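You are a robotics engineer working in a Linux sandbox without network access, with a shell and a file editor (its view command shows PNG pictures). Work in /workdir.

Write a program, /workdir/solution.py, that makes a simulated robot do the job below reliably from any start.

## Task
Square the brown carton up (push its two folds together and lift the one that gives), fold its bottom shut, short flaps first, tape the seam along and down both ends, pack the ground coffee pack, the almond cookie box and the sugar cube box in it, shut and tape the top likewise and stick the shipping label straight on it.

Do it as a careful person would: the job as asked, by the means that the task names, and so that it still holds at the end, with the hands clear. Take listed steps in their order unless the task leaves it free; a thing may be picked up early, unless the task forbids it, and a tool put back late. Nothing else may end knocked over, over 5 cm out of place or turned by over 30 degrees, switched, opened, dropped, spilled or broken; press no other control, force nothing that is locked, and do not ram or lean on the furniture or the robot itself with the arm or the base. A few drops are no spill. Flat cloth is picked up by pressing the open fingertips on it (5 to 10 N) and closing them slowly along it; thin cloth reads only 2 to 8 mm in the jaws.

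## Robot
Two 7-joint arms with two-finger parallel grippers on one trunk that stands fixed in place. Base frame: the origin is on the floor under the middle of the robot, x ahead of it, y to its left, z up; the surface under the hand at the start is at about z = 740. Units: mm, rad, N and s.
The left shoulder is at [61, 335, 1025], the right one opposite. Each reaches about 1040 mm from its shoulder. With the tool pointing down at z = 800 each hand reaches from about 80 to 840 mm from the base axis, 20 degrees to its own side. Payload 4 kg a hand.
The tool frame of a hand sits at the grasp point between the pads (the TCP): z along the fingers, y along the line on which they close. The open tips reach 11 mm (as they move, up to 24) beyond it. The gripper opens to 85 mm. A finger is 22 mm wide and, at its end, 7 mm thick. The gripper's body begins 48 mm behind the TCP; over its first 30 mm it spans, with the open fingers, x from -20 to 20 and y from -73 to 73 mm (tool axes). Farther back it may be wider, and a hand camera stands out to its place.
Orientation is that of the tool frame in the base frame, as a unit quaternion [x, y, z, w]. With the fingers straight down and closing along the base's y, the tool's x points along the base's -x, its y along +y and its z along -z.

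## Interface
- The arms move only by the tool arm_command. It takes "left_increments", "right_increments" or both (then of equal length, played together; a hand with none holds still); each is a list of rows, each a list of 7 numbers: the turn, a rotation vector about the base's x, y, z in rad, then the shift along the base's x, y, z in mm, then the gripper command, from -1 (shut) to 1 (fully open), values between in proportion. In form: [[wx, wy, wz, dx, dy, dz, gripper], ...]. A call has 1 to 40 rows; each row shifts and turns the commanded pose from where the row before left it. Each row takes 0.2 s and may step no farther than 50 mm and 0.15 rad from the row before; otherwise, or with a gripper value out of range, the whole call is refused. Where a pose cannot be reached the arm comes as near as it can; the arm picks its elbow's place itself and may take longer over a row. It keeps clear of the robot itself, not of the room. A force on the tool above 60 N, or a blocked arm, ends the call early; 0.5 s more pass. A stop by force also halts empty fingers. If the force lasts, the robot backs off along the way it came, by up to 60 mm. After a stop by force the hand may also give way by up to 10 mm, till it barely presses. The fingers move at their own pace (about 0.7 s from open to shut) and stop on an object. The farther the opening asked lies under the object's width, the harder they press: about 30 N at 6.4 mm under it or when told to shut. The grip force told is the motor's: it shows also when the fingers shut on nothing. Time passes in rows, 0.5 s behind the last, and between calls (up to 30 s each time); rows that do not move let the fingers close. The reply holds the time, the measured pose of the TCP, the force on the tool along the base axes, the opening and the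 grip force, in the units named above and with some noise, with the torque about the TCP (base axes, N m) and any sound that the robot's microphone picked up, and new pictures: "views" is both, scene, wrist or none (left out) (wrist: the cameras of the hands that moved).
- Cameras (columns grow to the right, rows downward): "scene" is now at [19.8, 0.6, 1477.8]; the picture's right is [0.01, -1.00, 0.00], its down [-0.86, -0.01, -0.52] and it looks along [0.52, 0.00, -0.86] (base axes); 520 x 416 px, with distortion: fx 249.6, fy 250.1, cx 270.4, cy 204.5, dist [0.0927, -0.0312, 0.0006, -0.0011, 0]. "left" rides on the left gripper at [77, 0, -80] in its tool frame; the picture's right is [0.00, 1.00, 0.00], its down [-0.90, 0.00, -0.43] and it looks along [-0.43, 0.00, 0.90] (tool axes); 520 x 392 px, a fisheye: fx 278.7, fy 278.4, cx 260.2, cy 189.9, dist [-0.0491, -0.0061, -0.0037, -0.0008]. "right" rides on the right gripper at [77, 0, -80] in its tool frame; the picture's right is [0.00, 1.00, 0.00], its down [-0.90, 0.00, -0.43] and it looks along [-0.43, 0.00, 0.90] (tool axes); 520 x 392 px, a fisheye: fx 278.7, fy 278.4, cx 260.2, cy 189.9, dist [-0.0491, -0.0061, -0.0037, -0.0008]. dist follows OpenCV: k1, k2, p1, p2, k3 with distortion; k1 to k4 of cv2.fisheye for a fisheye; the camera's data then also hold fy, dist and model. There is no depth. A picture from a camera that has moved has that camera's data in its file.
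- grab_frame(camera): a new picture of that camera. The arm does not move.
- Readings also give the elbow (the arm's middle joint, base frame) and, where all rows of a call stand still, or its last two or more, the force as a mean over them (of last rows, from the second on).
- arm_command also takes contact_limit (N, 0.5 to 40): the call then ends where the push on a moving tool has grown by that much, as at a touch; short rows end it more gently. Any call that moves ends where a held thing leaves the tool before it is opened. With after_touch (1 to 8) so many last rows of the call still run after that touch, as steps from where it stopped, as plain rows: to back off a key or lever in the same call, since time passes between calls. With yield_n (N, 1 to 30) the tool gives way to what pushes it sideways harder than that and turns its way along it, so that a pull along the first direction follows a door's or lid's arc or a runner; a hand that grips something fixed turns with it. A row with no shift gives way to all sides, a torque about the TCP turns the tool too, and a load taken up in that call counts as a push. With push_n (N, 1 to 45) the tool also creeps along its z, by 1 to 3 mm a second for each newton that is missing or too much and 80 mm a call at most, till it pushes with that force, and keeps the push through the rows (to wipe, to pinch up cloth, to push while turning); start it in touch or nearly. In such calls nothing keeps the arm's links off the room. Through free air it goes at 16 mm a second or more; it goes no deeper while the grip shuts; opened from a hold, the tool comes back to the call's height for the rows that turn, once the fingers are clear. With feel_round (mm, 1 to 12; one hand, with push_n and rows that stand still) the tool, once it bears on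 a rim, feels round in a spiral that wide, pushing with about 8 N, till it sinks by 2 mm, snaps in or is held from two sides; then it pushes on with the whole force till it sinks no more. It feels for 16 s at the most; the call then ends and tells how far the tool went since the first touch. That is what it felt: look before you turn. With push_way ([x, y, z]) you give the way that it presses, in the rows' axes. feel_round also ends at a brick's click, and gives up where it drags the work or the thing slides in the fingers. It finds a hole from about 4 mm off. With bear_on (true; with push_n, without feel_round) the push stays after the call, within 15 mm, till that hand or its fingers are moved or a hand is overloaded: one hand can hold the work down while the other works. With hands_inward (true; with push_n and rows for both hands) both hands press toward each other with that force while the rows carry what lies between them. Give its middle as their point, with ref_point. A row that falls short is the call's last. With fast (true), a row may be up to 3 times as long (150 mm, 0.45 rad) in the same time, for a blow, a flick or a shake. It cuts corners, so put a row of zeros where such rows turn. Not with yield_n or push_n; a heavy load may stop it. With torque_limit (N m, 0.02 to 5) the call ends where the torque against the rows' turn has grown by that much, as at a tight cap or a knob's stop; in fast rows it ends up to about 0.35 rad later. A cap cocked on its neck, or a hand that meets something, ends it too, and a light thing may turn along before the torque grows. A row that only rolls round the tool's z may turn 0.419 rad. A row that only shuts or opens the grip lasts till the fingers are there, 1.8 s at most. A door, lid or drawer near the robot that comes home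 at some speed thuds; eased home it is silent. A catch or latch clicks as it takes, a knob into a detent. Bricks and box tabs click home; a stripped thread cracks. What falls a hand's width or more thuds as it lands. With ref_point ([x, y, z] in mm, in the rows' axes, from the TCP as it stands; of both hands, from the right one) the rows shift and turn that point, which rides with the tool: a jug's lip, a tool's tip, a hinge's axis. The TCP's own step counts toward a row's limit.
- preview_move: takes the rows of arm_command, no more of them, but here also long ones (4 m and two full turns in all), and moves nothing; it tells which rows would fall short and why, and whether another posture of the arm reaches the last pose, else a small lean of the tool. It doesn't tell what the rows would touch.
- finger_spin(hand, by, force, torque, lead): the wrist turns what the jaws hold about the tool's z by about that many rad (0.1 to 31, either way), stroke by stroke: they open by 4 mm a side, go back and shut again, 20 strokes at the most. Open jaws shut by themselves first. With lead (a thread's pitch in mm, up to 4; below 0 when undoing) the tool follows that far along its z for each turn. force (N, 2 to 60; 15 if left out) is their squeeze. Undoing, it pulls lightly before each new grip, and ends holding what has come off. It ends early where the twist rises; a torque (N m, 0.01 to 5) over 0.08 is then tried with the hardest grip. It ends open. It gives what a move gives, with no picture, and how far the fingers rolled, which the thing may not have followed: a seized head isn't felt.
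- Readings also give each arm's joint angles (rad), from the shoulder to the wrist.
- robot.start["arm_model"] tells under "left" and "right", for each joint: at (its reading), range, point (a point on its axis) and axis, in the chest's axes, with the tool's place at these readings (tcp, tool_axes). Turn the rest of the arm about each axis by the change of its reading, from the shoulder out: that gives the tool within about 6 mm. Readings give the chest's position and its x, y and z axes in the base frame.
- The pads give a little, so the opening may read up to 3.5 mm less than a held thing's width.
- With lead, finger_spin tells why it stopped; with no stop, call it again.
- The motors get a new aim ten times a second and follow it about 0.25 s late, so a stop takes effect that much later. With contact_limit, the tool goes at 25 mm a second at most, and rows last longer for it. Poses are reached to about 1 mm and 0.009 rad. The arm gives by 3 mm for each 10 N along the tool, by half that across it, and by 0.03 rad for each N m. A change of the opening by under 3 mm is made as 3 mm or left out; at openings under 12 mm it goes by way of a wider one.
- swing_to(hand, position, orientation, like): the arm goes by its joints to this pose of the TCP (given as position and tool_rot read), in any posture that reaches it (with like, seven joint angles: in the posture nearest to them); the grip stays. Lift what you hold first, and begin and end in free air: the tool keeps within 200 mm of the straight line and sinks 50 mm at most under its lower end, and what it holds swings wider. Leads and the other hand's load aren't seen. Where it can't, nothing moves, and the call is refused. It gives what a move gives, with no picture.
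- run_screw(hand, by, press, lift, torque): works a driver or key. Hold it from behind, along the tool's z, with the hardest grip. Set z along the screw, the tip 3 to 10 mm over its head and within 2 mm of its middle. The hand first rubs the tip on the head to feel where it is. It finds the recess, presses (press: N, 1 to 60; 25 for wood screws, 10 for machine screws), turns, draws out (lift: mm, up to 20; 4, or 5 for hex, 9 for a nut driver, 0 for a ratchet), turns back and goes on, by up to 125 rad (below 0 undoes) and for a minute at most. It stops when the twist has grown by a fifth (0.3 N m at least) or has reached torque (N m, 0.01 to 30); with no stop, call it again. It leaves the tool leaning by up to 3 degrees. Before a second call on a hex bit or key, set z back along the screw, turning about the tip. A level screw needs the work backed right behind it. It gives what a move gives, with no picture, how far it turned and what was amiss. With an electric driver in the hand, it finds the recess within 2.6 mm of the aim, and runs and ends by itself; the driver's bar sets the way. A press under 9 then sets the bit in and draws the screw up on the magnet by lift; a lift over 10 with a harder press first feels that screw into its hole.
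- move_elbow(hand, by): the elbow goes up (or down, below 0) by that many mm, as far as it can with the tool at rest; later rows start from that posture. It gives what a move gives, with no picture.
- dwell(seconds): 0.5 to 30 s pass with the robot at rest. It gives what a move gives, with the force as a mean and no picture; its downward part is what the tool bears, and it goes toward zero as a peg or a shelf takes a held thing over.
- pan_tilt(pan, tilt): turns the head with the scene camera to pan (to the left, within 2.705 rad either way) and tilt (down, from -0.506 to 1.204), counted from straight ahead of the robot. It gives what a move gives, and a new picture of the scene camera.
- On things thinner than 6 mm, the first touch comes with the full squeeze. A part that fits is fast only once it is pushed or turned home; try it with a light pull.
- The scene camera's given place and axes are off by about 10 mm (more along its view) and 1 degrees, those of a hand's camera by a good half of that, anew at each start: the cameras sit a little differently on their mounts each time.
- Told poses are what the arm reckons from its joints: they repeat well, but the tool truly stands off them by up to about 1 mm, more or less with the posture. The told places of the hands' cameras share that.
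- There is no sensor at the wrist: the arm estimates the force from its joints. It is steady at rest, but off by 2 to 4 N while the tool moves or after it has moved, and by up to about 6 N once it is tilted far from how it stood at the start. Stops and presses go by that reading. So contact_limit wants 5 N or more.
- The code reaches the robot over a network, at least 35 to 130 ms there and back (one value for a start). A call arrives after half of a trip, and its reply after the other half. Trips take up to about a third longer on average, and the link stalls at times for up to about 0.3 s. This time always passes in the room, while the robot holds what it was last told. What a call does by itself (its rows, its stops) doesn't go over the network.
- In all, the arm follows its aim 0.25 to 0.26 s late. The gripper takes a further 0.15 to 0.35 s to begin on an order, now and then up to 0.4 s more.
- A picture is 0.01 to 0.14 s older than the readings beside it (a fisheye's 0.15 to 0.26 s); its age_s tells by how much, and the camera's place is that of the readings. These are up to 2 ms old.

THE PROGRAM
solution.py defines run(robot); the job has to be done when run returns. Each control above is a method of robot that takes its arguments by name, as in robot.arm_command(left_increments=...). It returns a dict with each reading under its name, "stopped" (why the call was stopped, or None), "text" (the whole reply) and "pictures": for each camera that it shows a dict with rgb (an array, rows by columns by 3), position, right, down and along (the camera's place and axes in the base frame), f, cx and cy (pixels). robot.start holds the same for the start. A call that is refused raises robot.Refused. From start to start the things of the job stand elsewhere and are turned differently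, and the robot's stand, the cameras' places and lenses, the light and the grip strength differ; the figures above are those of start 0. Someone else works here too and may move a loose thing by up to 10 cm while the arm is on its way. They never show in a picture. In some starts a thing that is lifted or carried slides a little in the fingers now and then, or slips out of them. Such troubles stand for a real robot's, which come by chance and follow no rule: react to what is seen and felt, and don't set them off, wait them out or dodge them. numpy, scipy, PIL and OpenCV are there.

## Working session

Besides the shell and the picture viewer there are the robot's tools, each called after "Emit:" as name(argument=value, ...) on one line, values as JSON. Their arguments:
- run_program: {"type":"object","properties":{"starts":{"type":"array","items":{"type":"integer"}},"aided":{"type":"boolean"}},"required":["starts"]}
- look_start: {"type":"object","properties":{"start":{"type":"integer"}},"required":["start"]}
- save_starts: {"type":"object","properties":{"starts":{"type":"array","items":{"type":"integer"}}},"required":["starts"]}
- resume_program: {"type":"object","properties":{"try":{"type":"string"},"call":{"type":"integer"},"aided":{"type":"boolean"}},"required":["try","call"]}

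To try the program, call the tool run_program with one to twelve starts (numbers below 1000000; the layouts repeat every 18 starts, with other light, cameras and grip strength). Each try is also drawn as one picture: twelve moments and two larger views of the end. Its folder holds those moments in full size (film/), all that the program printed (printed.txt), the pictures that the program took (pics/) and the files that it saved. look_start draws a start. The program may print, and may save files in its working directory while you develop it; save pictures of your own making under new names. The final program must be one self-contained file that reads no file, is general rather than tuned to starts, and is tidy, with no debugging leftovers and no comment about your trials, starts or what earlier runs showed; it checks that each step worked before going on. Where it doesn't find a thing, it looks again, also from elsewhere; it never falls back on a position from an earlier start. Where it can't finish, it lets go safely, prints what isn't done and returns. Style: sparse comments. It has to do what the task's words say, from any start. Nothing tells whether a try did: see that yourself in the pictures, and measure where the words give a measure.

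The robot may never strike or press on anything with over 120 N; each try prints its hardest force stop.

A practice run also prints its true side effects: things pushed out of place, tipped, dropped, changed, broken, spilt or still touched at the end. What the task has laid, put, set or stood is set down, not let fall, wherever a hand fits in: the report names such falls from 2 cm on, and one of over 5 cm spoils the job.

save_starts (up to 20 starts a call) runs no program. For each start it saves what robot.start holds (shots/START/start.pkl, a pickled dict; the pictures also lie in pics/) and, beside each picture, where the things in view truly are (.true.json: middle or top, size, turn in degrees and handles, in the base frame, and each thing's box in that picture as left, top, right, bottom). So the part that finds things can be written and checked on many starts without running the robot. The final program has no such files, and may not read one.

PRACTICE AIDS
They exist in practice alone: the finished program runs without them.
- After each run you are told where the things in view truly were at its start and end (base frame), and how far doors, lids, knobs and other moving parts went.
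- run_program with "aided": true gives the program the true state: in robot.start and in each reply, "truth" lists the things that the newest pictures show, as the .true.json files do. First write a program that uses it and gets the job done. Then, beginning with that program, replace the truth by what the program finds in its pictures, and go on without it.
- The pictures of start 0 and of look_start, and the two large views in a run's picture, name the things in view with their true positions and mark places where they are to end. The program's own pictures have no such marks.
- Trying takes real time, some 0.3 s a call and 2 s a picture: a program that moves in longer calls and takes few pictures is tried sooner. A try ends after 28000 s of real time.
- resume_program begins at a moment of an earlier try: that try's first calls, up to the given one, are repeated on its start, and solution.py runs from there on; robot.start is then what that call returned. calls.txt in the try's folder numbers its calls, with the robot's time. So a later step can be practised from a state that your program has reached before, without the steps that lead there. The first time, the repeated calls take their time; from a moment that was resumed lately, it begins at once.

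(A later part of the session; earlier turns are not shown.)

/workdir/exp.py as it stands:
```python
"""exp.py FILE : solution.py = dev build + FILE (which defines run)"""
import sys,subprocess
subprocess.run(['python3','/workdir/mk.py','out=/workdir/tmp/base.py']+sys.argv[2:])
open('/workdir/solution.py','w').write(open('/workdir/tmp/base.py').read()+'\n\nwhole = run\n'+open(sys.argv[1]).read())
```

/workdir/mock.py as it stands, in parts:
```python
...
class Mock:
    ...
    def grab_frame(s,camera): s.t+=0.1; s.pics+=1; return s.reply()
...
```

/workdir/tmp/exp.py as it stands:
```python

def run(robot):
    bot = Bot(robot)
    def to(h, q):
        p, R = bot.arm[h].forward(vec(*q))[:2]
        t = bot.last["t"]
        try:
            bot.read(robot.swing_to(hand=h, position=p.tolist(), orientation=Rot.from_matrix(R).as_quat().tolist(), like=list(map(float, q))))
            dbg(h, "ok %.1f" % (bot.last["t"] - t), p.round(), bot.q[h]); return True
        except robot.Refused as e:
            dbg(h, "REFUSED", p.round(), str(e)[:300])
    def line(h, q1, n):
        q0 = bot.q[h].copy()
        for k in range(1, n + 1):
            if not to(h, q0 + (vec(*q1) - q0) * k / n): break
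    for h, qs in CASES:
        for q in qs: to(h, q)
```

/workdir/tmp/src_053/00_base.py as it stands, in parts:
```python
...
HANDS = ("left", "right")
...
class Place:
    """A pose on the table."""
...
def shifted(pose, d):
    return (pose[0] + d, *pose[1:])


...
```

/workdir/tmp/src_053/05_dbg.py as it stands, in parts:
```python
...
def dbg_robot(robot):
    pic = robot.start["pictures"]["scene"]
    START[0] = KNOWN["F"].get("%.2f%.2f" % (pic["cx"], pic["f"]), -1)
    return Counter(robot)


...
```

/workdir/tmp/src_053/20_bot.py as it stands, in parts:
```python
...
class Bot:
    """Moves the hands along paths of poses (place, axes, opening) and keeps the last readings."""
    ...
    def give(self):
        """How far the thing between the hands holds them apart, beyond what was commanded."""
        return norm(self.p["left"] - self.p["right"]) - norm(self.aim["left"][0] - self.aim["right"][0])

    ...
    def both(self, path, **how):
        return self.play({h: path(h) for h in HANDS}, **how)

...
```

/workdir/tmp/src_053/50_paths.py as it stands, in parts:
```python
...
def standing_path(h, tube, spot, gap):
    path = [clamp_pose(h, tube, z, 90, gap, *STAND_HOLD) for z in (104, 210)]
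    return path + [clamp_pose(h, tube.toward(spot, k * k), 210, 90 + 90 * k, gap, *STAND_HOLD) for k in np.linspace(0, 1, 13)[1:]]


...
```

View /workdir/tmp/m.png

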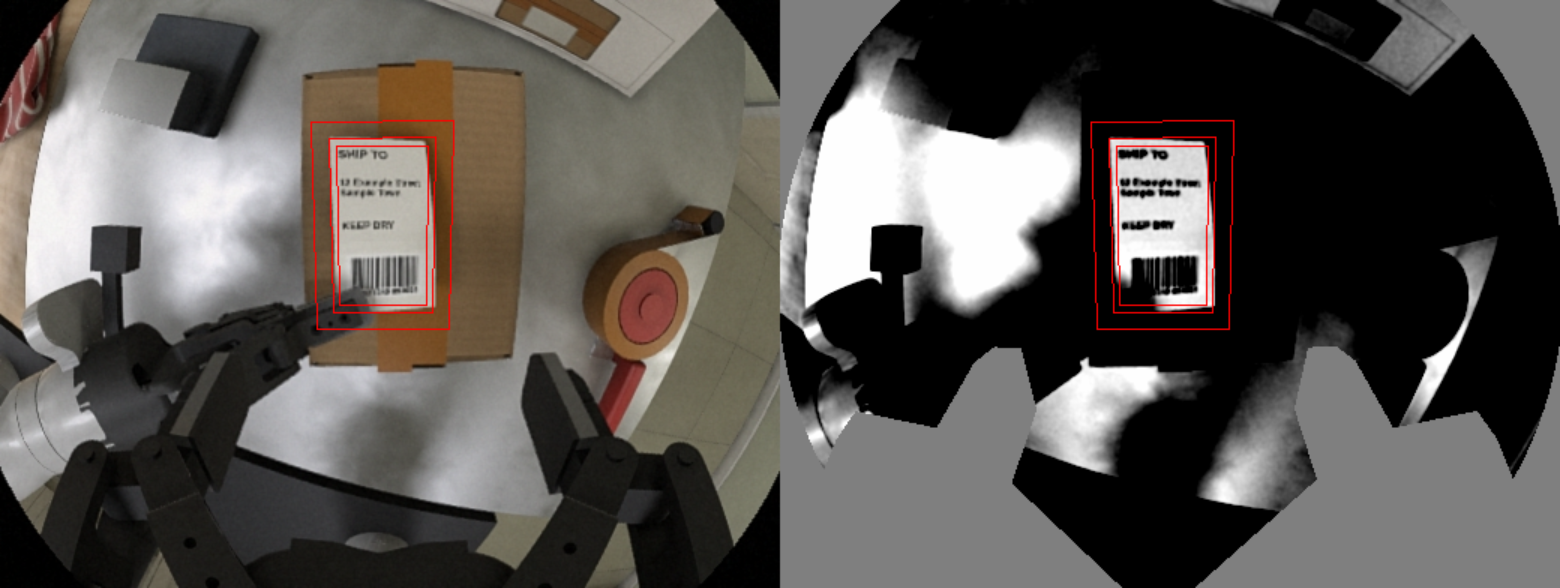

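```bash
cd /workdir; echo "label q (held / stuck / final)"; for d in runs/04[78]_* runs/053_*; do grep "found label" $d/log.txt | tail -3 | sed 's/.* q \([-0-9.]*\).*/\1/' | tr '\n' ' '; echo -n "| "; done; echo; echo "give in stand / flip"; for d in runs/04[78]_* runs/053_*; do echo -n "${d:5:3}${d:14}:"; awk '/^== 2/{s=1} /^== 3/{s=0} s&&/squeeze/{printf " s%s@%s",$2,$4} s&&/ give/{printf " %s",$2}' $d/log.txt; echo -n "  ||"; awk '/^== 5/{s=1} /^== 6/{s=0} s&&/squeeze/{printf " s%s@%s",$2,$4} s&&/ give/{printf " %s",$2}' $d/log.txt; echo; done; echo "slips"; grep -H "left the tool" runs/0[345]*/log.txt | grep -v "carry:\|spread\|fold_short\|shut:\|(left hand).*xx" | awk '{split($1,a,"/"); print a[2],$2}' | sed 's/:[0-9]*$//' | grep -v "lay_strip\|open_\|hold_seam" | tr '\n' ';'
```

```text
label q (held / stuck / final)
0.60 0.66 0.71 | 0.64 0.68 0.74 | 0.65 0.67 0.70 | 0.63 0.69 0.72 | 0.69 0.76 0.79 | 0.56 0.69 0.75 | 0.57 0.64 0.69 | 0.71 | 0.47 0.73 0.77 | 0.67 0.70 0.75 | 0.65 0.71 0.74 | 0.68 0.72 0.76 | 0.38 0.74 0.79 | 0.57 0.64 0.70 | 0.67 0.66 0.68 | 0.87 | 0.84 | 0.66 0.65 0.70 | 0.58 0.70 0.77 | 0.68 0.78 0.81 | 0.71 0.72 0.78 | 0.69 0.75 0.78 | 0.62 0.71 0.74 | 0.76 0.67 0.71 | 0.63 0.70 0.75 | 0.70 0.79 0.82 | 0.70 0.65 0.62 | 0.66 0.71 0.76 | 0.69 0.71 0.76 | 0.62 0.70 0.72 | 0.64 0.70 0.75 | 0.71 0.69 0.74 | 0.69 0.72 0.74 | 0.62 0.74 0.81 | 0.67 0.68 0.71 | 0.63 0.77 0.81 | 
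give in stand / flip
047221: s8.8@-6 11.6 17.9 20.5  || s21.0@-6 24.5 20.6 20.2 20.9 26.4 26.5
047232: s11.0@-6 10.7 18.3 20.3  || s21.0@-6 24.0 20.2 19.2 19.9 25.9 25.8
047233: s10.9@-6 11.6 18.7 20.9  || s22.5@-6 24.2 20.3 19.7 19.9 25.5 25.8
047240: s10.8@-6 11.5 19.0 21.4  || s21.9@-6 25.2 20.9 19.8 21.1 26.7 27.0
047244: s10.2@-6 11.5 17.9 20.3  || s21.6@-6 23.8 20.1 19.2 20.1 25.8 26.1
047245: s10.7@-6 11.2 18.3 20.4  || s22.8@-6 23.9 19.8 18.9 19.7 25.0 25.4
047246: s8.8@-6 11.2 18.2 20.5  || s21.6@-6 23.6 20.1 19.0 19.6 25.5 25.9
047247:  ||
047248: s10.7@-6 11.2 17.5 20.6  || s23.9@-6 24.1 20.4 19.6 20.0 25.8 26.1
047249: s10.7@-6 11.6 18.9 20.5  || s24.1@-6 24.3 20.5 20.0 20.6 26.2 26.3
047250: s10.2@-6 10.8 17.9 20.8  || s22.5@-6 24.0 19.0 17.5 19.0 24.9 25.0
047251: s10.6@-6 11.3 18.6 21.0  || s23.1@-6 24.6 20.6 19.3 20.3 26.2 26.3
048252: s13.2@-6 10.2 17.0 19.6  || s21.8@-6 24.9 20.9 21.2 21.6 26.8 27.1
048253: s10.1@-6 11.0 17.8 20.4  || s22.7@-6 24.2 20.5 19.9 20.5 26.4 26.7
048254: s12.1@-6 11.7 17.4 18.8  || s20.5@-6 23.2 19.8 19.4 20.1 25.4 26.3
048255: s0.9@-6 s1.4@-10 s0.9@-14  ||
048256: s12.8@-6 10.9 17.6 20.4  ||
048257: s8.7@-6 10.7 18.2 20.5  || s21.0@-6 24.4 20.1 19.1 19.6 25.7 25.6
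048259: s9.8@-6 11.5 18.4 20.5  || s22.0@-6 24.2 20.7 19.5 20.2 25.9 25.8
048260: s8.8@-6 11.5 18.3 21.3  || s24.7@-6 25.0 20.7 20.2 20.8 26.6 26.7
048261: s7.0@-6 11.6 18.4 20.3  || s19.6@-6 24.5 20.4 20.1 21.2 26.7 27.0
048265: s8.7@-6 11.3 18.1 20.6  || s24.4@-6 24.2 20.0 19.3 20.1 25.5 25.9
048266: s10.5@-6 11.6 18.4 20.8  || s22.8@-6 23.9 20.2 19.6 20.1 25.9 25.9
048267: s9.4@-6 13.7 18.6 20.5  || s23.5@-6 26.2 19.8 18.5 19.1 25.5 25.5
053270: s14.5@-6 6.8 16.5 18.0  || s22.0@-6 22.4 14.9 12.9 13.1 18.4 18.2
053271: s9.6@-6 12.1 18.1 20.4  || s23.2@-6 23.6 20.1 16.9 17.6 23.0 24.0
053272: s10.2@-6 11.1 18.0 20.3  || s22.7@-6 24.4 20.5 19.9 20.5 25.6 26.5
053273: s12.4@-6 11.2 18.5 21.3  || s22.8@-6 24.5 20.9 20.0 20.6 26.0 26.4
053274: s12.7@-6 11.6 19.0 21.4  || s24.7@-6 25.1 21.4 20.2 20.6 26.6 27.4
053276: s9.2@-6 11.7 19.0 21.4  || s23.1@-6 25.0 21.7 20.8 21.0 26.9 27.1
053278: s9.6@-6 11.4 18.1 21.0  || s24.0@-6 24.1 20.3 18.6 19.8 25.5 25.8
053280: s10.5@-6 11.2 17.9 20.5  || s21.7@-6 23.6 19.4 18.1 18.9 24.4 24.9
053281: s9.7@-6 10.9 17.6 20.5  || s22.7@-6 24.1 20.5 19.4 20.1 25.8 26.1
053282: s8.5@-6 11.2 18.4 20.1  || s22.2@-6 24.4 19.6 19.1 20.3 25.3 26.1
053286: s11.5@-6 10.9 17.7 20.2  || s21.7@-6 24.2 19.0 19.7 19.5 25.2 25.2
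053287: s9.9@-6 12.0 18.8 21.3  || s24.9@-6 24.2 20.1 19.7 20.1 25.9 26.1
slips
032_start0 tape;032_start1 tape;032_start1 tape;032_start12 tape;032_start12 tape;032_start13 tape;032_start13 tape;032_start15 tape;032_start15 tape;032_start2 square;032_start2 tape;032_start2 tape;032_start3 tape;032_start6 tape;032_start6 tape;032_start8 tape;032_start8 pick;034_start64 let_go;035_start59 tape;041_start55 let_go;041_start59 tape;041_start6 tape;041_start6 tape;042_start6 tape;042_start6 tape;042_start9 tape_far_end;042_start9 let_go;043_start200 tape;043_start200 tape;043_start201 tape;043_start201 tape;043_start201 tail;043_start202 tape;043_start202 tape;043_start205 tape;043_start205 tape;043_start206 tape;043_start206 tape;043_start207 tape;044_start216 tape;044_start216 tape;044_start218 tape;044_start218 tape;044_start220 tape;044_start220 tape;044_start221 tape;044_start221 tape;044_start223 fetch_gun;044_start223 tape;044_start224 tape;044_start224 tape;044_start226 tape;044_start226 tape;044_start227 tape;044_start227 tape;044_start228 tape;044_start229 tape;044_start229 tape;044_start230 tape;044_start230 tape;044_start231 tape;044_start231 tape;045_start9 t=60;046_start232 pick;046_start232 pick;046_start242 put_down;046_start243 pick;047_start240 fetch_gun;048_start266 pick;051_start2 t=101;053_start287 fetch_gun;053_start287 pick;
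```

```bash
cd /workdir; python3 mk.py until=3; grep -n "def standing_path" -B16 -A22 src/50_paths.py
```

```text
2121 lines
43-def bending_pose(flat, angle, lift=0):
44-    """The right fingertips on the top wall of the tube, close to its left fold."""
45-    along = np.interp(angle, (105, 114, 122, 129), (121, 128, 128, 120)) - SHOVE - 200 * cosd(angle)
46-    return tips_at(tool(-Z - flat.e1 * 1.6, -flat.e1), flat.at(along, 0, 6.5 + lift + 200 * sind(angle)), 50, -11)
47-
48-
49-def clamp_pose(h, box, z, roll, gap, hold, most, firm):
50-    """A hand flat on a long wall. The carton's middle is z over the table; roll is 0 upright, 90 lying, 180 bottom up.
51-    hold is the hands' place across the carton and towards its top, most how steeply they come down on it when it stands."""
52-    inward, up, slope = -SIDE[h] * box.e2, Z * cosd(roll) + box.e1 * sind(roll), most * cosd(roll)
53-    grip = box.at(0, 0, z) + np.cross(up, box.e2) * hold[0] + up * hold[1]
54-    edge = math.copysign(11, slope)
55-    gap *= max(firm, 1 + 3 * sind(slope)**2) if gap < 0 else 1
56-    return tips_at(tool(inward * cosd(slope) - up * sind(slope), up), grip + up * edge - inward * (74 + gap), 60, edge)
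57-
58-
59:def standing_path(h, tube, spot, gap):
60-    path = [clamp_pose(h, tube, z, 90, gap, *STAND_HOLD) for z in (104, 210)]
61-    return path + [clamp_pose(h, tube.toward(spot, k * k), 210, 90 + 90 * k, gap, *STAND_HOLD) for k in np.linspace(0, 1, 13)[1:]]
62-
63-
64-def flipping_path(h, box, spot, gap):
65-    """The carton is turned over in the air before the robot, where both wrists have room."""
66-    air = Place(450, -130, 3)
67-    path = [clamp_pose(h, box, z, 180, gap, *FLIP_HOLD) for z in (121, 215)]
68-    for k in np.linspace(0, 1, 25)[1:]:
69-        there = min(1, 3.5 * k, 3.5 * (1 - k))
70-        path.append(clamp_pose(h, (box if k < 0.5 else spot).toward(air, there), 215 + 30 * there, 180 - 180 * k, gap, *FLIP_HOLD))
71-    return path
72-
73-
74-class Flap:
75-    """A hand's poses on a flap that it bends by some angle from upright, away from out. The hand leans to its own side."""
76-
77-    def __init__(self, h, box, hinge, out, opening, reach, leans):
78-        self.side, self.across, self.hinge, self.out, self.opening, self.reach, self.leans = SIDE[h], box.e2, hinge, out, opening, reach, leans
79-
80-    def pose(self, angle, lift=0):
81-        R = tool(-Z - self.across * self.side * np.interp(angle, (-45, 15), self.leans), -self.across)
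```

Emit:
run_program(starts=[308], aided=true)

```text
start 308: the program ran to its end; ended at 168 s after 78 calls; force stops 0; side effects: none; picture: runs/055_start308/film.png
truly, at the start (base frame, mm): brown carton middle [356.0, -51.0, 742.0], turned -92.0 degrees; ground coffee pack middle [312.0, 165.0, 760.0], turned 90.0 degrees; brown carton inside top [311.0, -50.0, 813.0], turned -92.0 degrees; almond cookie box middle [316.0, 297.0, 759.0], turned -21.0 degrees; sugar cube box middle [431.0, 173.0, 755.0], turned -70.0 degrees; shipping label middle [552.0, 194.0, 815.0], turned -81.0 degrees; carton leaflet middle [702.0, -136.0, 873.0], turned -93.0 degrees; brown carton back top flap middle [437.0, -194.0, 751.0], turned to 0.0 degrees (shut 90.0, open 0.0); brown carton front top flap middle [442.0, -54.0, 742.0], turned to 0.0 degrees (shut 90.0, open 0.0); brown carton left top flap middle [439.0, -24.0, 748.0], turned to 0.0 degrees (shut 90.0, open 0.0); label feeder middle [582.0, 199.0, 777.0], turned -81.0 degrees; brown carton back wall middle [351.0, -191.0, 751.0], turned to 178.0 degrees (shut 90.0, open 0.0); brown carton left wall middle [357.0, -21.0, 748.0], turned to 2.0 degrees (shut 90.0, open 0.0); red tape gun middle [378.0, -360.0, 769.0], turned 0.0 degrees; red napkin middle [552.0, 421.0, 748.0], its own corners [[522.0, 548.0, 741.0], [591.0, 366.0, 754.0], [569.0, 468.0, 755.0], [680.0, 415.0, 749.0]], 36% lying open; brown carton back bottom flap middle [265.0, -188.0, 751.0], turned to 0.0 degrees (shut 90.0, open 0.0)
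truly, at the end (base frame, mm): brown carton middle [400.0, -70.0, 861.0], turned -147.0 degrees; ground coffee pack middle [312.0, 165.0, 760.0], turned 90.0 degrees; brown carton inside top [440.0, -130.0, 906.0], turned -147.0 degrees; almond cookie box middle [316.0, 297.0, 759.0], turned -21.0 degrees; sugar cube box middle [431.0, 173.0, 755.0], turned -70.0 degrees; shipping label middle [552.0, 194.0, 815.0], turned -81.0 degrees; brown carton right bottom flap middle [355.0, -186.0, 944.0], turned to 0.2 degrees (shut 90.0, open 0.0); brown carton front bottom flap middle [400.0, -70.0, 948.0], turned to 0.1 degrees (shut 90.0, open 0.0); brown carton back bottom flap middle [480.0, -190.0, 948.0], turned to -0.0 degrees (shut 90.0, open 0.0); brown carton left bottom flap middle [525.0, -74.0, 944.0], turned to 0.0 degrees (shut 90.0, open 0.0); brown carton right wall middle [355.0, -186.0, 861.0], turned to 90.1 degrees (shut 90.0, open 0.0); brown carton left wall middle [525.0, -74.0, 861.0], turned to 90.1 degrees (shut 90.0, open 0.0); brown carton back wall middle [480.0, -190.0, 861.0], turned to 89.9 degrees (shut 90.0, open 0.0); label feeder middle [582.0, 199.0, 777.0], turned -81.0 degrees; brown carton front top flap middle [400.0, -70.0, 775.0], turned to 0.1 degrees (shut 90.0, open 0.0); brown carton left top flap middle [525.0, -74.0, 779.0], turned to 0.0 degrees (shut 90.0, open 0.0)
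truly, parts that move: brown carton back top flap turns from 90 (shut) to 0 (open) degrees: 0 at the start, 0 to 0 on the way, -0 at the end; brown carton front top flap turns from 90 (shut) to 0 (open) degrees: 0 at the start, 0 to 0.1 on the way, 0.1 at the end; brown carton left top flap turns from 90 (shut) to 0 (open) degrees: 0 at the start, 0 to 0 on the way, 0 at the end; brown carton back wall turns from 90 (shut) to 0 (open) degrees: 178 at the start, 51.4 to 178 on the way, 89.9 at the end; brown carton left wall turns from 90 (shut) to 0 (open) degrees: 2 at the start, 2 to 128.6 on the way, 90.1 at the end; brown carton back bottom flap turns from 90 (shut) to 0 (open) degrees: 0 at the start, 0 to 0 on the way, -0 at the end; brown carton left bottom flap turns from 90 (shut) to 0 (open) degrees: 0 at the start, 0 to 0 on the way, 0 at the end; brown carton front bottom flap turns from 90 (shut) to 0 (open) degrees: 0 at the start, 0 to 0.1 on the way, 0.1 at the end
```

```bash
cd /workdir; grep -v "^        q " runs/055_start308/log.txt | sed -n '/^== 2/,$p' | cut -c1-200; paste <(sed -n '52,62p' runs/054_start308/calls.txt) <(sed -n '58,72p' runs/055_start308/calls.txt); python3 - <<'E'
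import cv2,glob,numpy as np
ps=sorted(glob.glob('/workdir/runs/054_start308/film/*.png')); print([p[-11:] for p in ps])
ims=[cv2.imread(p) for p in ps[9:12]]
cv2.imwrite('/workdir/tmp/m.png',np.hstack([cv2.resize(i[40:300,120:460],None,fx=1.5,fy=1.5) for i in ims]))
E
```

```text
== 2 standing it bottom up  call 56 t=117 box 471 1 -12.5
   try 420 -90 40 cost 20 ease 0.04
   try 430 -110 37 cost 31 ease 0.04
   try 440 -130 33 cost 54 ease 0.16
   posture left 0.11 -> 0.11 [-0.83  1.54 -1.5   1.56 -0.07  1.06  0.08]
   posture right 0.04 -> 0.39 [-0.94  0.99 -0.9   2.23 -1.29  0.9   1.27]
#57 carry:1658 t=119 |l 430,260,1031 F-2,1,0 w85 |r 431,-2,1090 F-0,-2,0 w85
#58 carry:1658 t=127 |l 430,261,1030 F-2,0,1 w85 |r 441,-134,1090 F0,-3,5 w85
#59 carry:1658 t=130 |l 501,135,1030 F1,2,-1 w60 |r 441,-133,1090 F0,-3,4 w85
#60 carry:1658 t=131 |l 502,136,955 F3,0,2 w60 |r 442,-133,956 F2,-3,6 w60
#61 carry:1659 t=133 |l 496,113,896 F2,1,0 w60 |r 446,-112,896 F-0,-3,4 w60
#62 carry:1662 t=135 |l 493,90,898 F3,13,2 w61 |r 452,-88,896 F-2,-15,5 w61
   squeeze 11.6 at -6
#63 carry:1671 t=138 |l 504,83,1000 F3,14,-1 w61 |r 470,-102,999 F-2,-15,4 w61
   give 11.1
#64 carry:1671 t=141 |l 486,40,985 F-2,16,1 w61 |r 513,-147,985 F2,-18,4 w62
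   give 18.1
#65 carry:1671 t=145 |l 432,-25,884 F-11,19,-1 w62 |r 537,-183,887 F12,-18,2 w52
   give 22.2
   T over c=398,-73,876 yaw=-148.0 tilt=89 bb=-0 bt=-0 bw=88 fb=0 ft=0 lb=0 lt=0 lw=92 rw=92
#67 carry:1677 t=147 |l 432,-25,870 F-10,16,-1 w62 |r 536,-182,873 F10,-15,2 w60
   T set c=398,-73,862 yaw=-147.0 tilt=89 bb=-0 bt=-0 bw=87 fb=0 ft=0 lb=0 lt=0 lw=93 rw=93
#69 carry:1680 t=148 |l 427,-14,873 F0,1,-0 w60 |r 540,-189,872 F-0,-2,2 w61 STOP row 3 (left hand): the held thing left the tool; the commanded pose is now the measured one
#70 carry:1680 t=149 |l 427,-15,871 F-0,1,0 w60 |r 540,-189,872 F-0,-2,2 w61
#71 carry:1681 t=150 |l 399,29,1004 F0,0,-0 w60 |r 568,-233,1004 F-2,-3,2 w61
   posture right 0.10 -> 0.20 [-0.67  0.32 -1.5   1.55  0.37  1.37 -0.25]
   posture left 0.10 -> 0.40 [-0.34  0.76 -1.5   1.62  0.76  1.49 -1.21]
#72 see_open:1648 t=152 |l 398,29,1090 F2,2,0 w60 |r 569,-232,1004 F-1,-1,2 w61
#73 see_open:1648 t=160 |l 430,140,1090 F-2,-1,-1 w60 |r 568,-232,1004 F-1,-2,1 w61
#74 see_open:1648 t=163 |l 430,140,1090 F-1,0,1 w60 |r 411,-148,1122 F0,-1,2 w85
#75 see_open:1648 t=166 |l 430,140,1090 F-2,-0,1 w60 |r 410,-149,1123 F-1,-1,2 w85
#76 see_open:1648 t=167 |l 430,139,1004 F-2,0,1 w85 |r 411,-149,1124 F-0,-2,3 w85
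   mount right [-3.52 -3.54  1.4   0.    0.   -0.11] [0.07 0.09]
   carton q 0.61 moved 1.6 -2.8 0.7 [ 1. -2.  1. -1.  1.] ERR 2.4 -2.9 0.7
   T seen c=400,-70,861 yaw=-147.0 tilt=90 bb=-0 bw=90 fb=0 ft=0 lb=0 lt=0 lw=90 rb=0 rw=90
== 3 folding the bottom  call 77 t=167 box 443 -131 33.7
== 4 taping the bottom  call 77 t=167 box 443 -131 33.7
== 5 turning the carton over  call 77 t=167 box 443 -131 33.7
== 6 opening the top  call 77 t=167 box 443 -131 33.7
== 7 packing  call 77 t=167 box 443 -131 33.7
== 8 folding the top  call 77 t=167 box 443 -131 33.7
== 9 taping the top  call 77 t=167 box 443 -131 33.7
== 10 labelling  call 77 t=167 box 443 -131 33.7
== 11 end  call 77 t=167 box 443 -131 33.7
   T end c=400,-70,861 yaw=-147.0 tilt=90 bb=-0 bw=90 fb=0 ft=0 lb=0 lt=0 lw=90 rb=0 rw=90
52 118.9 s arm_command	58 126.6 s swing_to
53 122.9 s arm_command	59 129.6 s arm_command
54 126.0 s swing_to	60 130.9 s arm_command
55 129.1 s arm_command	61 132.6 s arm_command
56 130.2 s arm_command	62 134.8 s arm_command
57 132.0 s arm_command	63 137.9 s arm_command
58 135.0 s arm_command	64 140.8 s arm_command
59 136.9 s arm_command	65 144.6 s arm_command
60 139.2 s arm_command	66 144.6 s grab_frame
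61 143.3 s arm_command	67 146.8 s arm_command
62 145.2 s arm_command	68 146.8 s grab_frame
	69 147.9 s arm_command
	70 148.8 s arm_command
	71 150.5 s arm_command
	72 152.2 s arm_command
['m/00_0s.png', 'm/01_6s.png', '/02_17s.png', '/03_31s.png', '/04_43s.png', '/05_55s.png', '/06_73s.png', '/07_91s.png', '08_110s.png', '09_126s.png', '10_143s.png', '11_152s.png']
```

View /workdir/tmp/m.png

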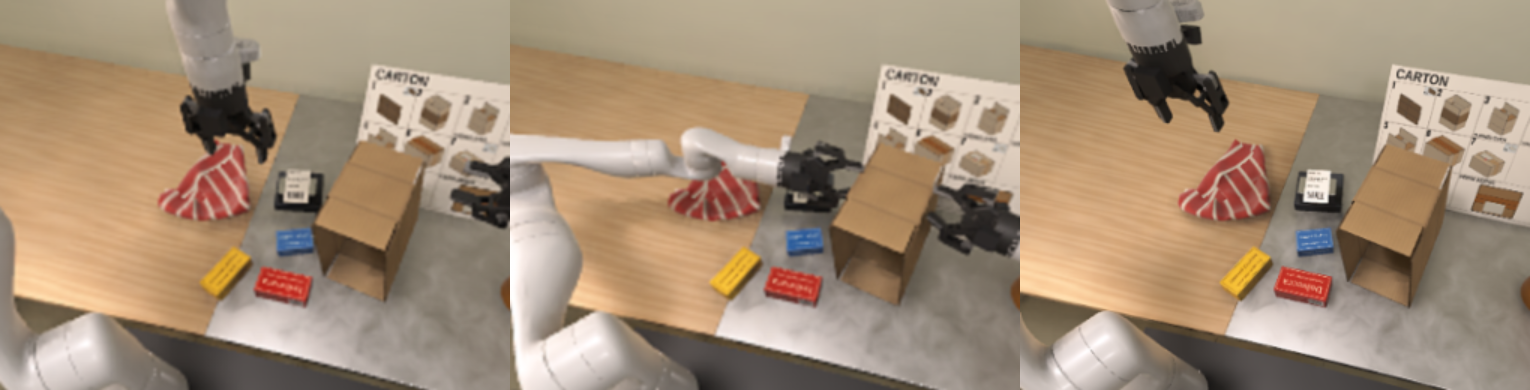

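```bash
cd /workdir; cat > solution.py <<'E'
def run(robot):
    r=robot.start
    print(r['text'][:1200])
    print([(t['name'],t['centre'],t['yaw'],t.get('tilt')) for t in r.get('truth',[]) if t['name']=='brown carton'])
    r=robot.grab_frame(camera='scene')
    print([(t['name'],t['centre'],t['yaw'],t.get('tilt')) for t in r.get('truth',[]) if t['name']=='brown carton'])
E
```

```text
(no output)
```

Emit:
resume_program(try="054_start308", call=59, aided=true)

```text
start 308: the program ran to its end; ended at 137 s after 1 calls; force stops 0; side effects: coffee carton is still touched; coffee carton back is still touched; picture: runs/056_start308/film.png
truly, at the start (base frame, mm): brown carton middle [356.0, -51.0, 742.0], turned -92.0 degrees; ground coffee pack middle [312.0, 165.0, 760.0], turned 90.0 degrees; brown carton inside top [311.0, -50.0, 813.0], turned -92.0 degrees; almond cookie box middle [316.0, 297.0, 759.0], turned -21.0 degrees; sugar cube box middle [431.0, 173.0, 755.0], turned -70.0 degrees; shipping label middle [552.0, 194.0, 815.0], turned -81.0 degrees; carton leaflet middle [702.0, -136.0, 873.0], turned -93.0 degrees; brown carton back top flap middle [437.0, -194.0, 751.0], turned to 0.0 degrees (shut 90.0, open 0.0); brown carton front top flap middle [442.0, -54.0, 742.0], turned to 0.0 degrees (shut 90.0, open 0.0); brown carton left top flap middle [439.0, -24.0, 748.0], turned to 0.0 degrees (shut 90.0, open 0.0); label feeder middle [582.0, 199.0, 777.0], turned -81.0 degrees; brown carton back wall middle [351.0, -191.0, 751.0], turned to 178.0 degrees (shut 90.0, open 0.0); brown carton left wall middle [357.0, -21.0, 748.0], turned to 2.0 degrees (shut 90.0, open 0.0); red tape gun middle [378.0, -360.0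, 769.0], turned 0.0 degrees; red napkin middle [552.0, 421.0, 748.0], its own corners [[522.0, 548.0, 741.0], [591.0, 366.0, 754.0], [569.0, 468.0, 755.0], [680.0, 415.0, 749.0]], 36% lying open; brown carton back bottom flap middle [265.0, -188.0, 751.0], turned to 0.0 degrees (shut 90.0, open 0.0)
truly, at the end (base frame, mm): brown carton middle [482.0, 73.0, 910.0], turned -112.0 degrees; ground coffee pack middle [312.0, 165.0, 760.0], turned 90.0 degrees; brown carton inside top [425.0, 11.0, 911.0], turned -112.0 degrees; almond cookie box middle [316.0, 297.0, 759.0], turned -21.0 degrees; sugar cube box middle [431.0, 173.0, 755.0], turned -70.0 degrees; shipping label middle [552.0, 194.0, 815.0], turned -81.0 degrees; brown carton back wall middle [455.0, -68.0, 910.0], turned to 90.3 degrees (shut 90.0, open 0.0); brown carton back top flap middle [540.0, -84.0, 910.0], turned to -0.0 degrees (shut 90.0, open 0.0); brown carton front top flap middle [567.0, 57.0, 910.0], turned to 0.1 degrees (shut 90.0, open 0.0); brown carton left wall middle [469.0, 3.0, 1012.0], turned to 89.7 degrees (shut 90.0, open 0.0); brown carton back bottom flap middle [370.0, -52.0, 910.0], turned to -0.0 degrees (shut 90.0, open 0.0); brown carton front bottom flap middle [397.0, 89.0, 910.0], turned to 0.1 degrees (shut 90.0, open 0.0); brown carton left top flap middle [550.0, -12.0, 1012.0], turned to 0.0 degrees (shut 90.0, open 0.0); brown carton left bottom flap middle [388.0, 19.0, 1012.0], turned to 0.0 degrees (shut 90.0, open 0.0); brown carton right wall middle [468.0, 2.0, 808.0], turned to 89.7 degrees (shut 90.0, open 0.0); brown carton right bottom flap middle [387.0, 18.0, 808.0], turned to 0.1 degrees (shut 90.0, open 0.0)
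truly, parts that move: brown carton back top flap turns from 90 (shut) to 0 (open) degrees: 0 at the start, 0 to 0 on the way, -0 at the end; brown carton front top flap turns from 90 (shut) to 0 (open) degrees: 0 at the start, 0 to 0.1 on the way, 0.1 at the end; brown carton left top flap turns from 90 (shut) to 0 (open) degrees: 0 at the start, 0 to 0 on the way, 0 at the end; brown carton back wall turns from 90 (shut) to 0 (open) degrees: 178 at the start, 51.6 to 178 on the way, 90.3 at the end; brown carton left wall turns from 90 (shut) to 0 (open) degrees: 2 at the start, 2 to 128.4 on the way, 89.7 at the end; brown carton back bottom flap turns from 90 (shut) to 0 (open) degrees: 0 at the start, 0 to 0 on the way, -0 at the end; brown carton left bottom flap turns from 90 (shut) to 0 (open) degrees: 0 at the start, 0 to 0 on the way, 0 at the end; brown carton front bottom flap turns from 90 (shut) to 0 (open) degrees: 0 at the start, 0 to 0.1 on the way, 0.1 at the end
t: 136.9
left_position: [490.4, 93.2, 964.7]
left_tool_rot: [0.704, -0.067, -0.064, 0.704]
left_wrist_force: [1.8, 4.4, -1.3]
left_torque: [-0.64, -0.13, 0.02]
left_grip_width: 56.9
left_grip_force: 0.2
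left_joint angles: [-0.798, 1.724, -1.531, 1.658, 0.134, 0.892, 0.038]
left_elbow: [343.3, 636.0, 966.2]
right_position: [456.3, -88.6, 962.6]
right_tool_rot: [0.707, -0.069, 0.065, -0.701]
right_wrist_force: [-0.7, -7.8, 4.5]
right_torque: [-0.69, 0.16, -0.2]
right_grip_width: 59.3
right_grip_force: 0.6
right_joint angles: [-0.794, 1.213, -0.885, 2.175, -1.354, 0.756, 1.457]
right_elbow: [330.1, -615.1, 1177.2]
left joints allow a turn about the tool's z of: [3.665, -4.014]
right joints allow a turn about the tool's z of: [4.538, -4.189]
chest position: [-0.0, -0.1, 1024.8]
chest axes: [[1.0, 0.0, 0.0], [0.0, 1.0, 0.0], [0.0, 0.0, 1.0]]
head pan, tilt: [0.237, 1.014]
stopped in row 5 (left hand): the held thing left the tool; the commanded pose is now the measured one
[('brown carton', [482.0, 73.0, 910.0], -112.0, 90)]
[('brown carton', [482.0, 73.0, 910.0], -112.0, 90)]
```

Emit:
resume_program(try="054_start308", call=60, aided=true)

```text
start 308: the program ran to its end; ended at 139 s after 1 calls; force stops 0; side effects: coffee carton is still touched; coffee carton back is still touched; picture: runs/057_start308/film.png
truly, at the start (base frame, mm): brown carton middle [356.0, -51.0, 742.0], turned -92.0 degrees; ground coffee pack middle [312.0, 165.0, 760.0], turned 90.0 degrees; brown carton inside top [311.0, -50.0, 813.0], turned -92.0 degrees; almond cookie box middle [316.0, 297.0, 759.0], turned -21.0 degrees; sugar cube box middle [431.0, 173.0, 755.0], turned -70.0 degrees; shipping label middle [552.0, 194.0, 815.0], turned -81.0 degrees; carton leaflet middle [702.0, -136.0, 873.0], turned -93.0 degrees; brown carton back top flap middle [437.0, -194.0, 751.0], turned to 0.0 degrees (shut 90.0, open 0.0); brown carton front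 top flap middle [442.0, -54.0, 742.0], turned to 0.0 degrees (shut 90.0, open 0.0); brown carton left top flap middle [439.0, -24.0, 748.0], turned to 0.0 degrees (shut 90.0, open 0.0); label feeder middle [582.0, 199.0, 777.0], turned -81.0 degrees; brown carton back wall middle [351.0, -191.0, 751.0], turned to 178.0 degrees (shut 90.0, open 0.0); brown carton left wall middle [357.0, -21.0, 748.0], turned to 2.0 degrees (shut 90.0, open 0.0); red tape gun middle [378.0, -360.0, 769.0], turned 0.0 degrees; red napkin middle [552.0, 421.0, 748.0], its own corners [[522.0, 548.0, 741.0], [591.0, 366.0, 754.0], [569.0, 468.0, 755.0], [680.0, 415.0, 749.0]], 36% lying open; brown carton back bottom flap middle [265.0, -188.0, 751.0], turned to 0.0 degrees (shut 90.0, open 0.0)
truly, at the end (base frame, mm): brown carton middle [459.0, 57.0, 908.0], turned -161.0 degrees; ground coffee pack middle [312.0, 165.0, 760.0], turned 90.0 degrees; brown carton inside top [412.0, -7.0, 933.0], turned -161.0 degrees; almond cookie box middle [316.0, 297.0, 759.0], turned -21.0 degrees; sugar cube box middle [431.0, 173.0, 755.0], turned -70.0 degrees; shipping label middle [552.0, 194.0, 815.0], turned -81.0 degrees; brown carton left wall middle [480.0, -1.0, 992.0], turned to 70.9 degrees (shut 90.0, open 0.0); brown carton left top flap middle [558.0, -12.0, 965.0], turned to 0.0 degrees (shut 90.0, open 0.0); brown carton left bottom flap middle [403.0, 9.0, 1019.0], turned to 0.0 degrees (shut 90.0, open 0.0); brown carton back wall middle [432.0, -82.0, 886.0], turned to 109.1 degrees (shut 90.0, open 0.0); brown carton front top flap middle [540.0, 46.0, 880.0], turned to 0.1 degrees (shut 90.0, open 0.0); brown carton front bottom flap middle [378.0, 69.0, 936.0], turned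 to 0.1 degrees (shut 90.0, open 0.0); brown carton back top flap middle [513.0, -93.0, 857.0], turned to -0.0 degrees (shut 90.0, open 0.0); brown carton back bottom flap middle [352.0, -71.0, 914.0], turned to -0.0 degrees (shut 90.0, open 0.0); brown carton right wall middle [411.0, -23.0, 802.0], turned to 70.9 degrees (shut 90.0, open 0.0); brown carton right top flap middle [489.0, -34.0, 775.0], turned to 0.2 degrees (shut 90.0, open 0.0)
truly, parts that move: brown carton back top flap turns from 90 (shut) to 0 (open) degrees: 0 at the start, 0 to 0 on the way, -0 at the end; brown carton front top flap turns from 90 (shut) to 0 (open) degrees: 0 at the start, 0 to 0.1 on the way, 0.1 at the end; brown carton left top flap turns from 90 (shut) to 0 (open) degrees: 0 at the start, 0 to 0 on the way, 0 at the end; brown carton back wall turns from 90 (shut) to 0 (open) degrees: 178 at the start, 90.3 to 178 on the way, 109.1 at the end; brown carton left wall turns from 90 (shut) to 0 (open) degrees: 2 at the start, 2 to 89.7 on the way, 70.9 at the end; brown carton back bottom flap turns from 90 (shut) to 0 (open) degrees: 0 at the start, 0 to 0 on the way, -0 at the end; brown carton front bottom flap turns from 90 (shut) to 0 (open) degrees: 0.1 at the start, 0.1 to 0.1 on the way, 0.1 at the end; brown carton left bottom flap turns from 90 (shut) to 0 (open) degrees: 0 at the start, 0 to 0 on the way, 0 at the end
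t: 139.2
left_position: [497.7, 79.7, 999.6]
left_tool_rot: [0.719, 0.167, -0.103, 0.666]
left_wrist_force: [1.4, 4.6, -0.9]
left_torque: [-0.52, -0.13, 0.21]
left_grip_width: 62.4
left_grip_force: 0.8
left_joint angles: [-0.876, 1.506, -1.466, 1.936, -0.07, 0.438, -0.29]
left_elbow: [320.3, 659.0, 1059.2]
right_position: [472.6, -95.0, 1000.0]
right_tool_rot: [0.689, -0.265, -0.009, -0.674]
right_wrist_force: [0.3, -6.0, 3.3]
right_torque: [-0.67, 0.35, 0.16]
right_grip_width: 59.5
right_grip_force: 1.5
right_joint angles: [-0.841, 1.045, -0.986, 2.295, -1.721, 0.672, 1.239]
right_elbow: [295.1, -605.1, 1240.2]
left joints allow a turn about the tool's z of: [4.538, -3.665]
right joints allow a turn about the tool's z of: [5.76, -1.745]
chest position: [-0.0, -0.1, 1024.8]
chest axes: [[1.0, 0.0, 0.0], [0.0, 1.0, 0.0], [0.0, 0.0, 1.0]]
head pan, tilt: [0.237, 1.014]
[('brown carton', [459.0, 58.0, 908.0], -161.0, 81)]
[('brown carton', [459.0, 58.0, 908.0], -161.0, 81)]
```

```bash
cd /workdir; cat > tmp/e1.py <<'E'
def run(robot):
    bot = Bot(dbg_robot(robot))
    bot.grip = {h: 60 for h in HANDS}
    tube, spot = Place(471.5, 1.5, -12.0), Place(440, -130, 33)
    ways = {h: standing_path(h, tube, spot, -6) for h in HANDS}
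    z = np.mean([bot.p[h][2] for h in HANDS])
    def T(tag):
        r = robot.grab_frame(camera='scene'); T = {t['name']: t for t in r['truth']}
        print(tag, 'give %.1f' % bot.give(), [np.round(bot.p[h]) for h in HANDS], [np.round(bot.force[h]) for h in HANDS], bot.width, T['brown carton']['centre'], T['brown carton']['tilt'], T['brown carton back wall']['now'], bot.last['stopped'])
    T('0')
    bot.both(lambda h: [shifted(ways[h][0], Z * (z - ways[h][0][0][2]))], step=4, settle=2); T('squeezed')
    bot.both(lambda h: ways[h][1:2], step=22, settle=1); T('up')
    bot.both(lambda h: ways[h][2:5], step=22, turn=0.1, settle=1); T('5')
    bot.both(lambda h: ways[h][5:10], step=22, turn=0.1, settle=1); T('10')
E
python3 exp.py tmp/e1.py
```

```text
2121 lines
```

Emit:
resume_program(try="054_start308", call=59, aided=true)

```text
start 308: the program crashed; ended at 137 s after 0 calls; force stops 0; side effects: coffee carton is still touched; coffee carton back is still touched; picture: runs/058_start308/film.png
truly, at the start (base frame, mm): brown carton middle [356.0, -51.0, 742.0], turned -92.0 degrees; ground coffee pack middle [312.0, 165.0, 760.0], turned 90.0 degrees; brown carton inside top [311.0, -50.0, 813.0], turned -92.0 degrees; almond cookie box middle [316.0, 297.0, 759.0], turned -21.0 degrees; sugar cube box middle [431.0, 173.0, 755.0], turned -70.0 degrees; shipping label middle [552.0, 194.0, 815.0], turned -81.0 degrees; carton leaflet middle [702.0, -136.0, 873.0], turned -93.0 degrees; brown carton back top flap middle [437.0, -194.0, 751.0], turned to 0.0 degrees (shut 90.0, open 0.0); brown carton front top flap middle [442.0, -54.0, 742.0], turned to 0.0 degrees (shut 90.0, open 0.0); brown carton left top flap middle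 [439.0, -24.0, 748.0], turned to 0.0 degrees (shut 90.0, open 0.0); label feeder middle [582.0, 199.0, 777.0], turned -81.0 degrees; brown carton back wall middle [351.0, -191.0, 751.0], turned to 178.0 degrees (shut 90.0, open 0.0); brown carton left wall middle [357.0, -21.0, 748.0], turned to 2.0 degrees (shut 90.0, open 0.0); red tape gun middle [378.0, -360.0, 769.0], turned 0.0 degrees; red napkin middle [552.0, 421.0, 748.0], its own corners [[522.0, 548.0, 741.0], [591.0, 366.0, 754.0], [569.0, 468.0, 755.0], [680.0, 415.0, 749.0]], 36% lying open; brown carton back bottom flap middle [265.0, -188.0, 751.0], turned to 0.0 degrees (shut 90.0, open 0.0)
truly, at the end (base frame, mm): brown carton middle [482.0, 73.0, 910.0], turned -112.0 degrees; ground coffee pack middle [312.0, 165.0, 760.0], turned 90.0 degrees; almond cookie box middle [316.0, 297.0, 759.0], turned -21.0 degrees; sugar cube box middle [431.0, 173.0, 755.0], turned -70.0 degrees; shipping label middle [552.0, 194.0, 815.0], turned -81.0 degrees; brown carton back wall middle [455.0, -68.0, 910.0], turned to 90.3 degrees (shut 90.0, open 0.0); brown carton back top flap middle [540.0, -84.0, 910.0], turned to -0.0 degrees (shut 90.0, open 0.0); brown carton front top flap middle [567.0, 57.0, 910.0], turned to 0.1 degrees (shut 90.0, open 0.0); brown carton left wall middle [469.0, 3.0, 1012.0], turned to 89.7 degrees (shut 90.0, open 0.0); brown carton back bottom flap middle [370.0, -52.0, 910.0], turned to -0.0 degrees (shut 90.0, open 0.0); brown carton front bottom flap middle [397.0, 89.0, 910.0], turned to 0.1 degrees (shut 90.0, open 0.0); brown carton left top flap middle [550.0, -12.0, 1012.0], turned to 0.0 degrees (shut 90.0, open 0.0); brown carton left bottom flap middle [388.0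, 19.0, 1012.0], turned to 0.0 degrees (shut 90.0, open 0.0); brown carton right wall middle [468.0, 2.0, 808.0], turned to 89.7 degrees (shut 90.0, open 0.0); brown carton right bottom flap middle [387.0, 18.0, 808.0], turned to 0.1 degrees (shut 90.0, open 0.0); label feeder middle [582.0, 199.0, 777.0], turned -81.0 degrees
truly, parts that move: brown carton back top flap turns from 90 (shut) to 0 (open) degrees: 0 at the start, 0 to 0 on the way, -0 at the end; brown carton front top flap turns from 90 (shut) to 0 (open) degrees: 0 at the start, 0 to 0.1 on the way, 0.1 at the end; brown carton left top flap turns from 90 (shut) to 0 (open) degrees: 0 at the start, 0 to 0 on the way, 0 at the end; brown carton back wall turns from 90 (shut) to 0 (open) degrees: 178 at the start, 90.3 to 178 on the way, 90.3 at the end; brown carton left wall turns from 90 (shut) to 0 (open) degrees: 2 at the start, 2 to 89.7 on the way, 89.7 at the end; brown carton back bottom flap turns from 90 (shut) to 0 (open) degrees: 0 at the start, 0 to 0 on the way, -0 at the end; brown carton front bottom flap turns from 90 (shut) to 0 (open) degrees: 0.1 at the start, 0.1 to 0.1 on the way, 0.1 at the end; brown carton left bottom flap turns from 90 (shut) to 0 (open) degrees: 0 at the start, 0 to 0 on the way, 0 at the end
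Traceback (most recent call last):
  File "solution.py", line 2126, in run
    bot = Bot(dbg_robot(robot))
              ~~~~~~~~~^^^^^^^
  File "solution.py", line 176, in dbg_robot
    pic = robot.start["pictures"]["scene"]
          ~~~~~~~~~~~~~~~~~~~~~~~^^^^^^^^^
KeyError: 'scene'
```

```bash
cd /workdir; sed -i 's/Bot(dbg_robot(robot))/Bot(robot)/' tmp/e1.py; python3 exp.py tmp/e1.py
```

```text
2121 lines
```

Emit:
resume_program(try="054_start308", call=59, aided=true)

```text
start 308: the program ran to its end; ended at 146 s after 9 calls; force stops 0; side effects: coffee carton is still touched; coffee carton back is still touched; coffee carton left is still touched; picture: runs/059_start308/film.png
truly, at the start (base frame, mm): brown carton middle [356.0, -51.0, 742.0], turned -92.0 degrees; ground coffee pack middle [312.0, 165.0, 760.0], turned 90.0 degrees; brown carton inside top [311.0, -50.0, 813.0], turned -92.0 degrees; almond cookie box middle [316.0, 297.0, 759.0], turned -21.0 degrees; sugar cube box middle [431.0, 173.0, 755.0], turned -70.0 degrees; shipping label middle [552.0, 194.0, 815.0], turned -81.0 degrees; carton leaflet middle [702.0, -136.0, 873.0], turned -93.0 degrees; brown carton back top flap middle [437.0, -194.0, 751.0], turned to 0.0 degrees (shut 90.0, open 0.0); brown carton front top flap middle [442.0, -54.0, 742.0], turned to 0.0 degrees (shut 90.0, open 0.0); brown carton left top flap middle [439.0, -24.0, 748.0], turned to 0.0 degrees (shut 90.0, open 0.0); label feeder middle [582.0, 199.0, 777.0], turned -81.0 degrees; brown carton back wall middle [351.0, -191.0, 751.0], turned to 178.0 degrees (shut 90.0, open 0.0); brown carton left wall middle [357.0, -21.0, 748.0], turned to 2.0 degrees (shut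 90.0, open 0.0); red tape gun middle [378.0, -360.0, 769.0], turned 0.0 degrees; red napkin middle [552.0, 421.0, 748.0], its own corners [[522.0, 548.0, 741.0], [591.0, 366.0, 754.0], [569.0, 468.0, 755.0], [680.0, 415.0, 749.0]], 36% lying open; brown carton back bottom flap middle [265.0, -188.0, 751.0], turned to 0.0 degrees (shut 90.0, open 0.0)
truly, at the end (base frame, mm): brown carton middle [441.0, 11.0, 911.0], turned -163.0 degrees; ground coffee pack middle [312.0, 165.0, 760.0], turned 90.0 degrees; brown carton inside top [411.0, -64.0, 937.0], turned -163.0 degrees; almond cookie box middle [316.0, 297.0, 759.0], turned -21.0 degrees; sugar cube box middle [431.0, 173.0, 755.0], turned -70.0 degrees; shipping label middle [552.0, 194.0, 815.0], turned -81.0 degrees; brown carton left wall middle [487.0, -46.0, 990.0], turned to 73.8 degrees (shut 90.0, open 0.0); brown carton left top flap middle [560.0, -39.0, 952.0], turned to 0.0 degrees (shut 90.0, open 0.0); brown carton back wall middle [443.0, -131.0, 888.0], turned to 106.2 degrees (shut 90.0, open 0.0); brown carton front top flap middle [517.0, 18.0, 871.0], turned to 0.1 degrees (shut 90.0, open 0.0); brown carton left bottom flap middle [414.0, -53.0, 1027.0], turned to 0.0 degrees (shut 90.0, open 0.0); brown carton front bottom flap middle [364.0, 4.0, 950.0], turned to 0.1 degrees (shut 90.0, open 0.0); brown carton back top flap middle [519.0, -123.0, 849.0], turned to -0.0 degrees (shut 90.0, open 0.0); brown carton back bottom flap middle [366.0, -138.0, 927.0], turned to -0.0 degrees (shut 90.0, open 0.0); brown carton right wall middle [397.0, -74.0, 809.0], turned to 73.8 degrees (shut 90.0, open 0.0); brown carton right top flap middle [470.0, -66.0, 772.0], turned to 0.1 degrees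 (shut 90.0, open 0.0)
truly, parts that move: brown carton back top flap turns from 90 (shut) to 0 (open) degrees: 0 at the start, 0 to 0 on the way, -0 at the end; brown carton front top flap turns from 90 (shut) to 0 (open) degrees: 0 at the start, 0 to 0.1 on the way, 0.1 at the end; brown carton left top flap turns from 90 (shut) to 0 (open) degrees: 0 at the start, 0 to 0 on the way, 0 at the end; brown carton back wall turns from 90 (shut) to 0 (open) degrees: 178 at the start, 90.3 to 178 on the way, 106.2 at the end; brown carton left wall turns from 90 (shut) to 0 (open) degrees: 2 at the start, 2 to 89.7 on the way, 73.8 at the end; brown carton back bottom flap turns from 90 (shut) to 0 (open) degrees: 0 at the start, 0 to 0 on the way, -0 at the end; brown carton front bottom flap turns from 90 (shut) to 0 (open) degrees: 0.1 at the start, 0.1 to 0.1 on the way, 0.1 at the end; brown carton left bottom flap turns from 90 (shut) to 0 (open) degrees: 0 at the start, 0 to 0 on the way, 0 at the end
0 give 0.0 [array([490.,  93., 965.]), array([456., -89., 963.])] [array([ 2.,  4., -1.]), array([-1., -8.,  4.])] {'left': 56.9, 'right': 59.3} [482.0, 73.0, 910.0] 90 90.3 stopped in row 5 (left hand): the held thing left the tool; the commanded pose is now the measured one
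squeezed give 2.0 [array([490.,  88., 963.]), array([454., -85., 964.])] [array([2., 8., 0.]), array([ -1., -10.,   3.])] {'left': 62.4, 'right': 59.5} [481.0, 68.0, 861.0] 85 102.1 None
up give 0.5 [array([ 490.,   87., 1002.]), array([ 453.,  -84., 1002.])] [array([2., 6., 0.]), array([-0., -8.,  3.])] {'left': 62.4, 'right': 59.5} [482.0, 70.0, 901.0] 86 102.1 None
5 give 0.3 [array([499.,  79., 999.]), array([ 470.,  -96., 1000.])] [array([2., 4., 1.]), array([-2., -6.,  3.])] {'left': 62.9, 'right': 59.5} [460.0, 66.0, 907.0] 86 102.4 None
10 give 3.1 [array([485.,  34., 985.]), array([ 509., -138.,  986.])] [array([-0.,  7., -0.]), array([ 0., -8.,  2.])] {'left': 61.7, 'right': 59.5} [441.0, 11.0, 911.0] 85 106.2 None
```

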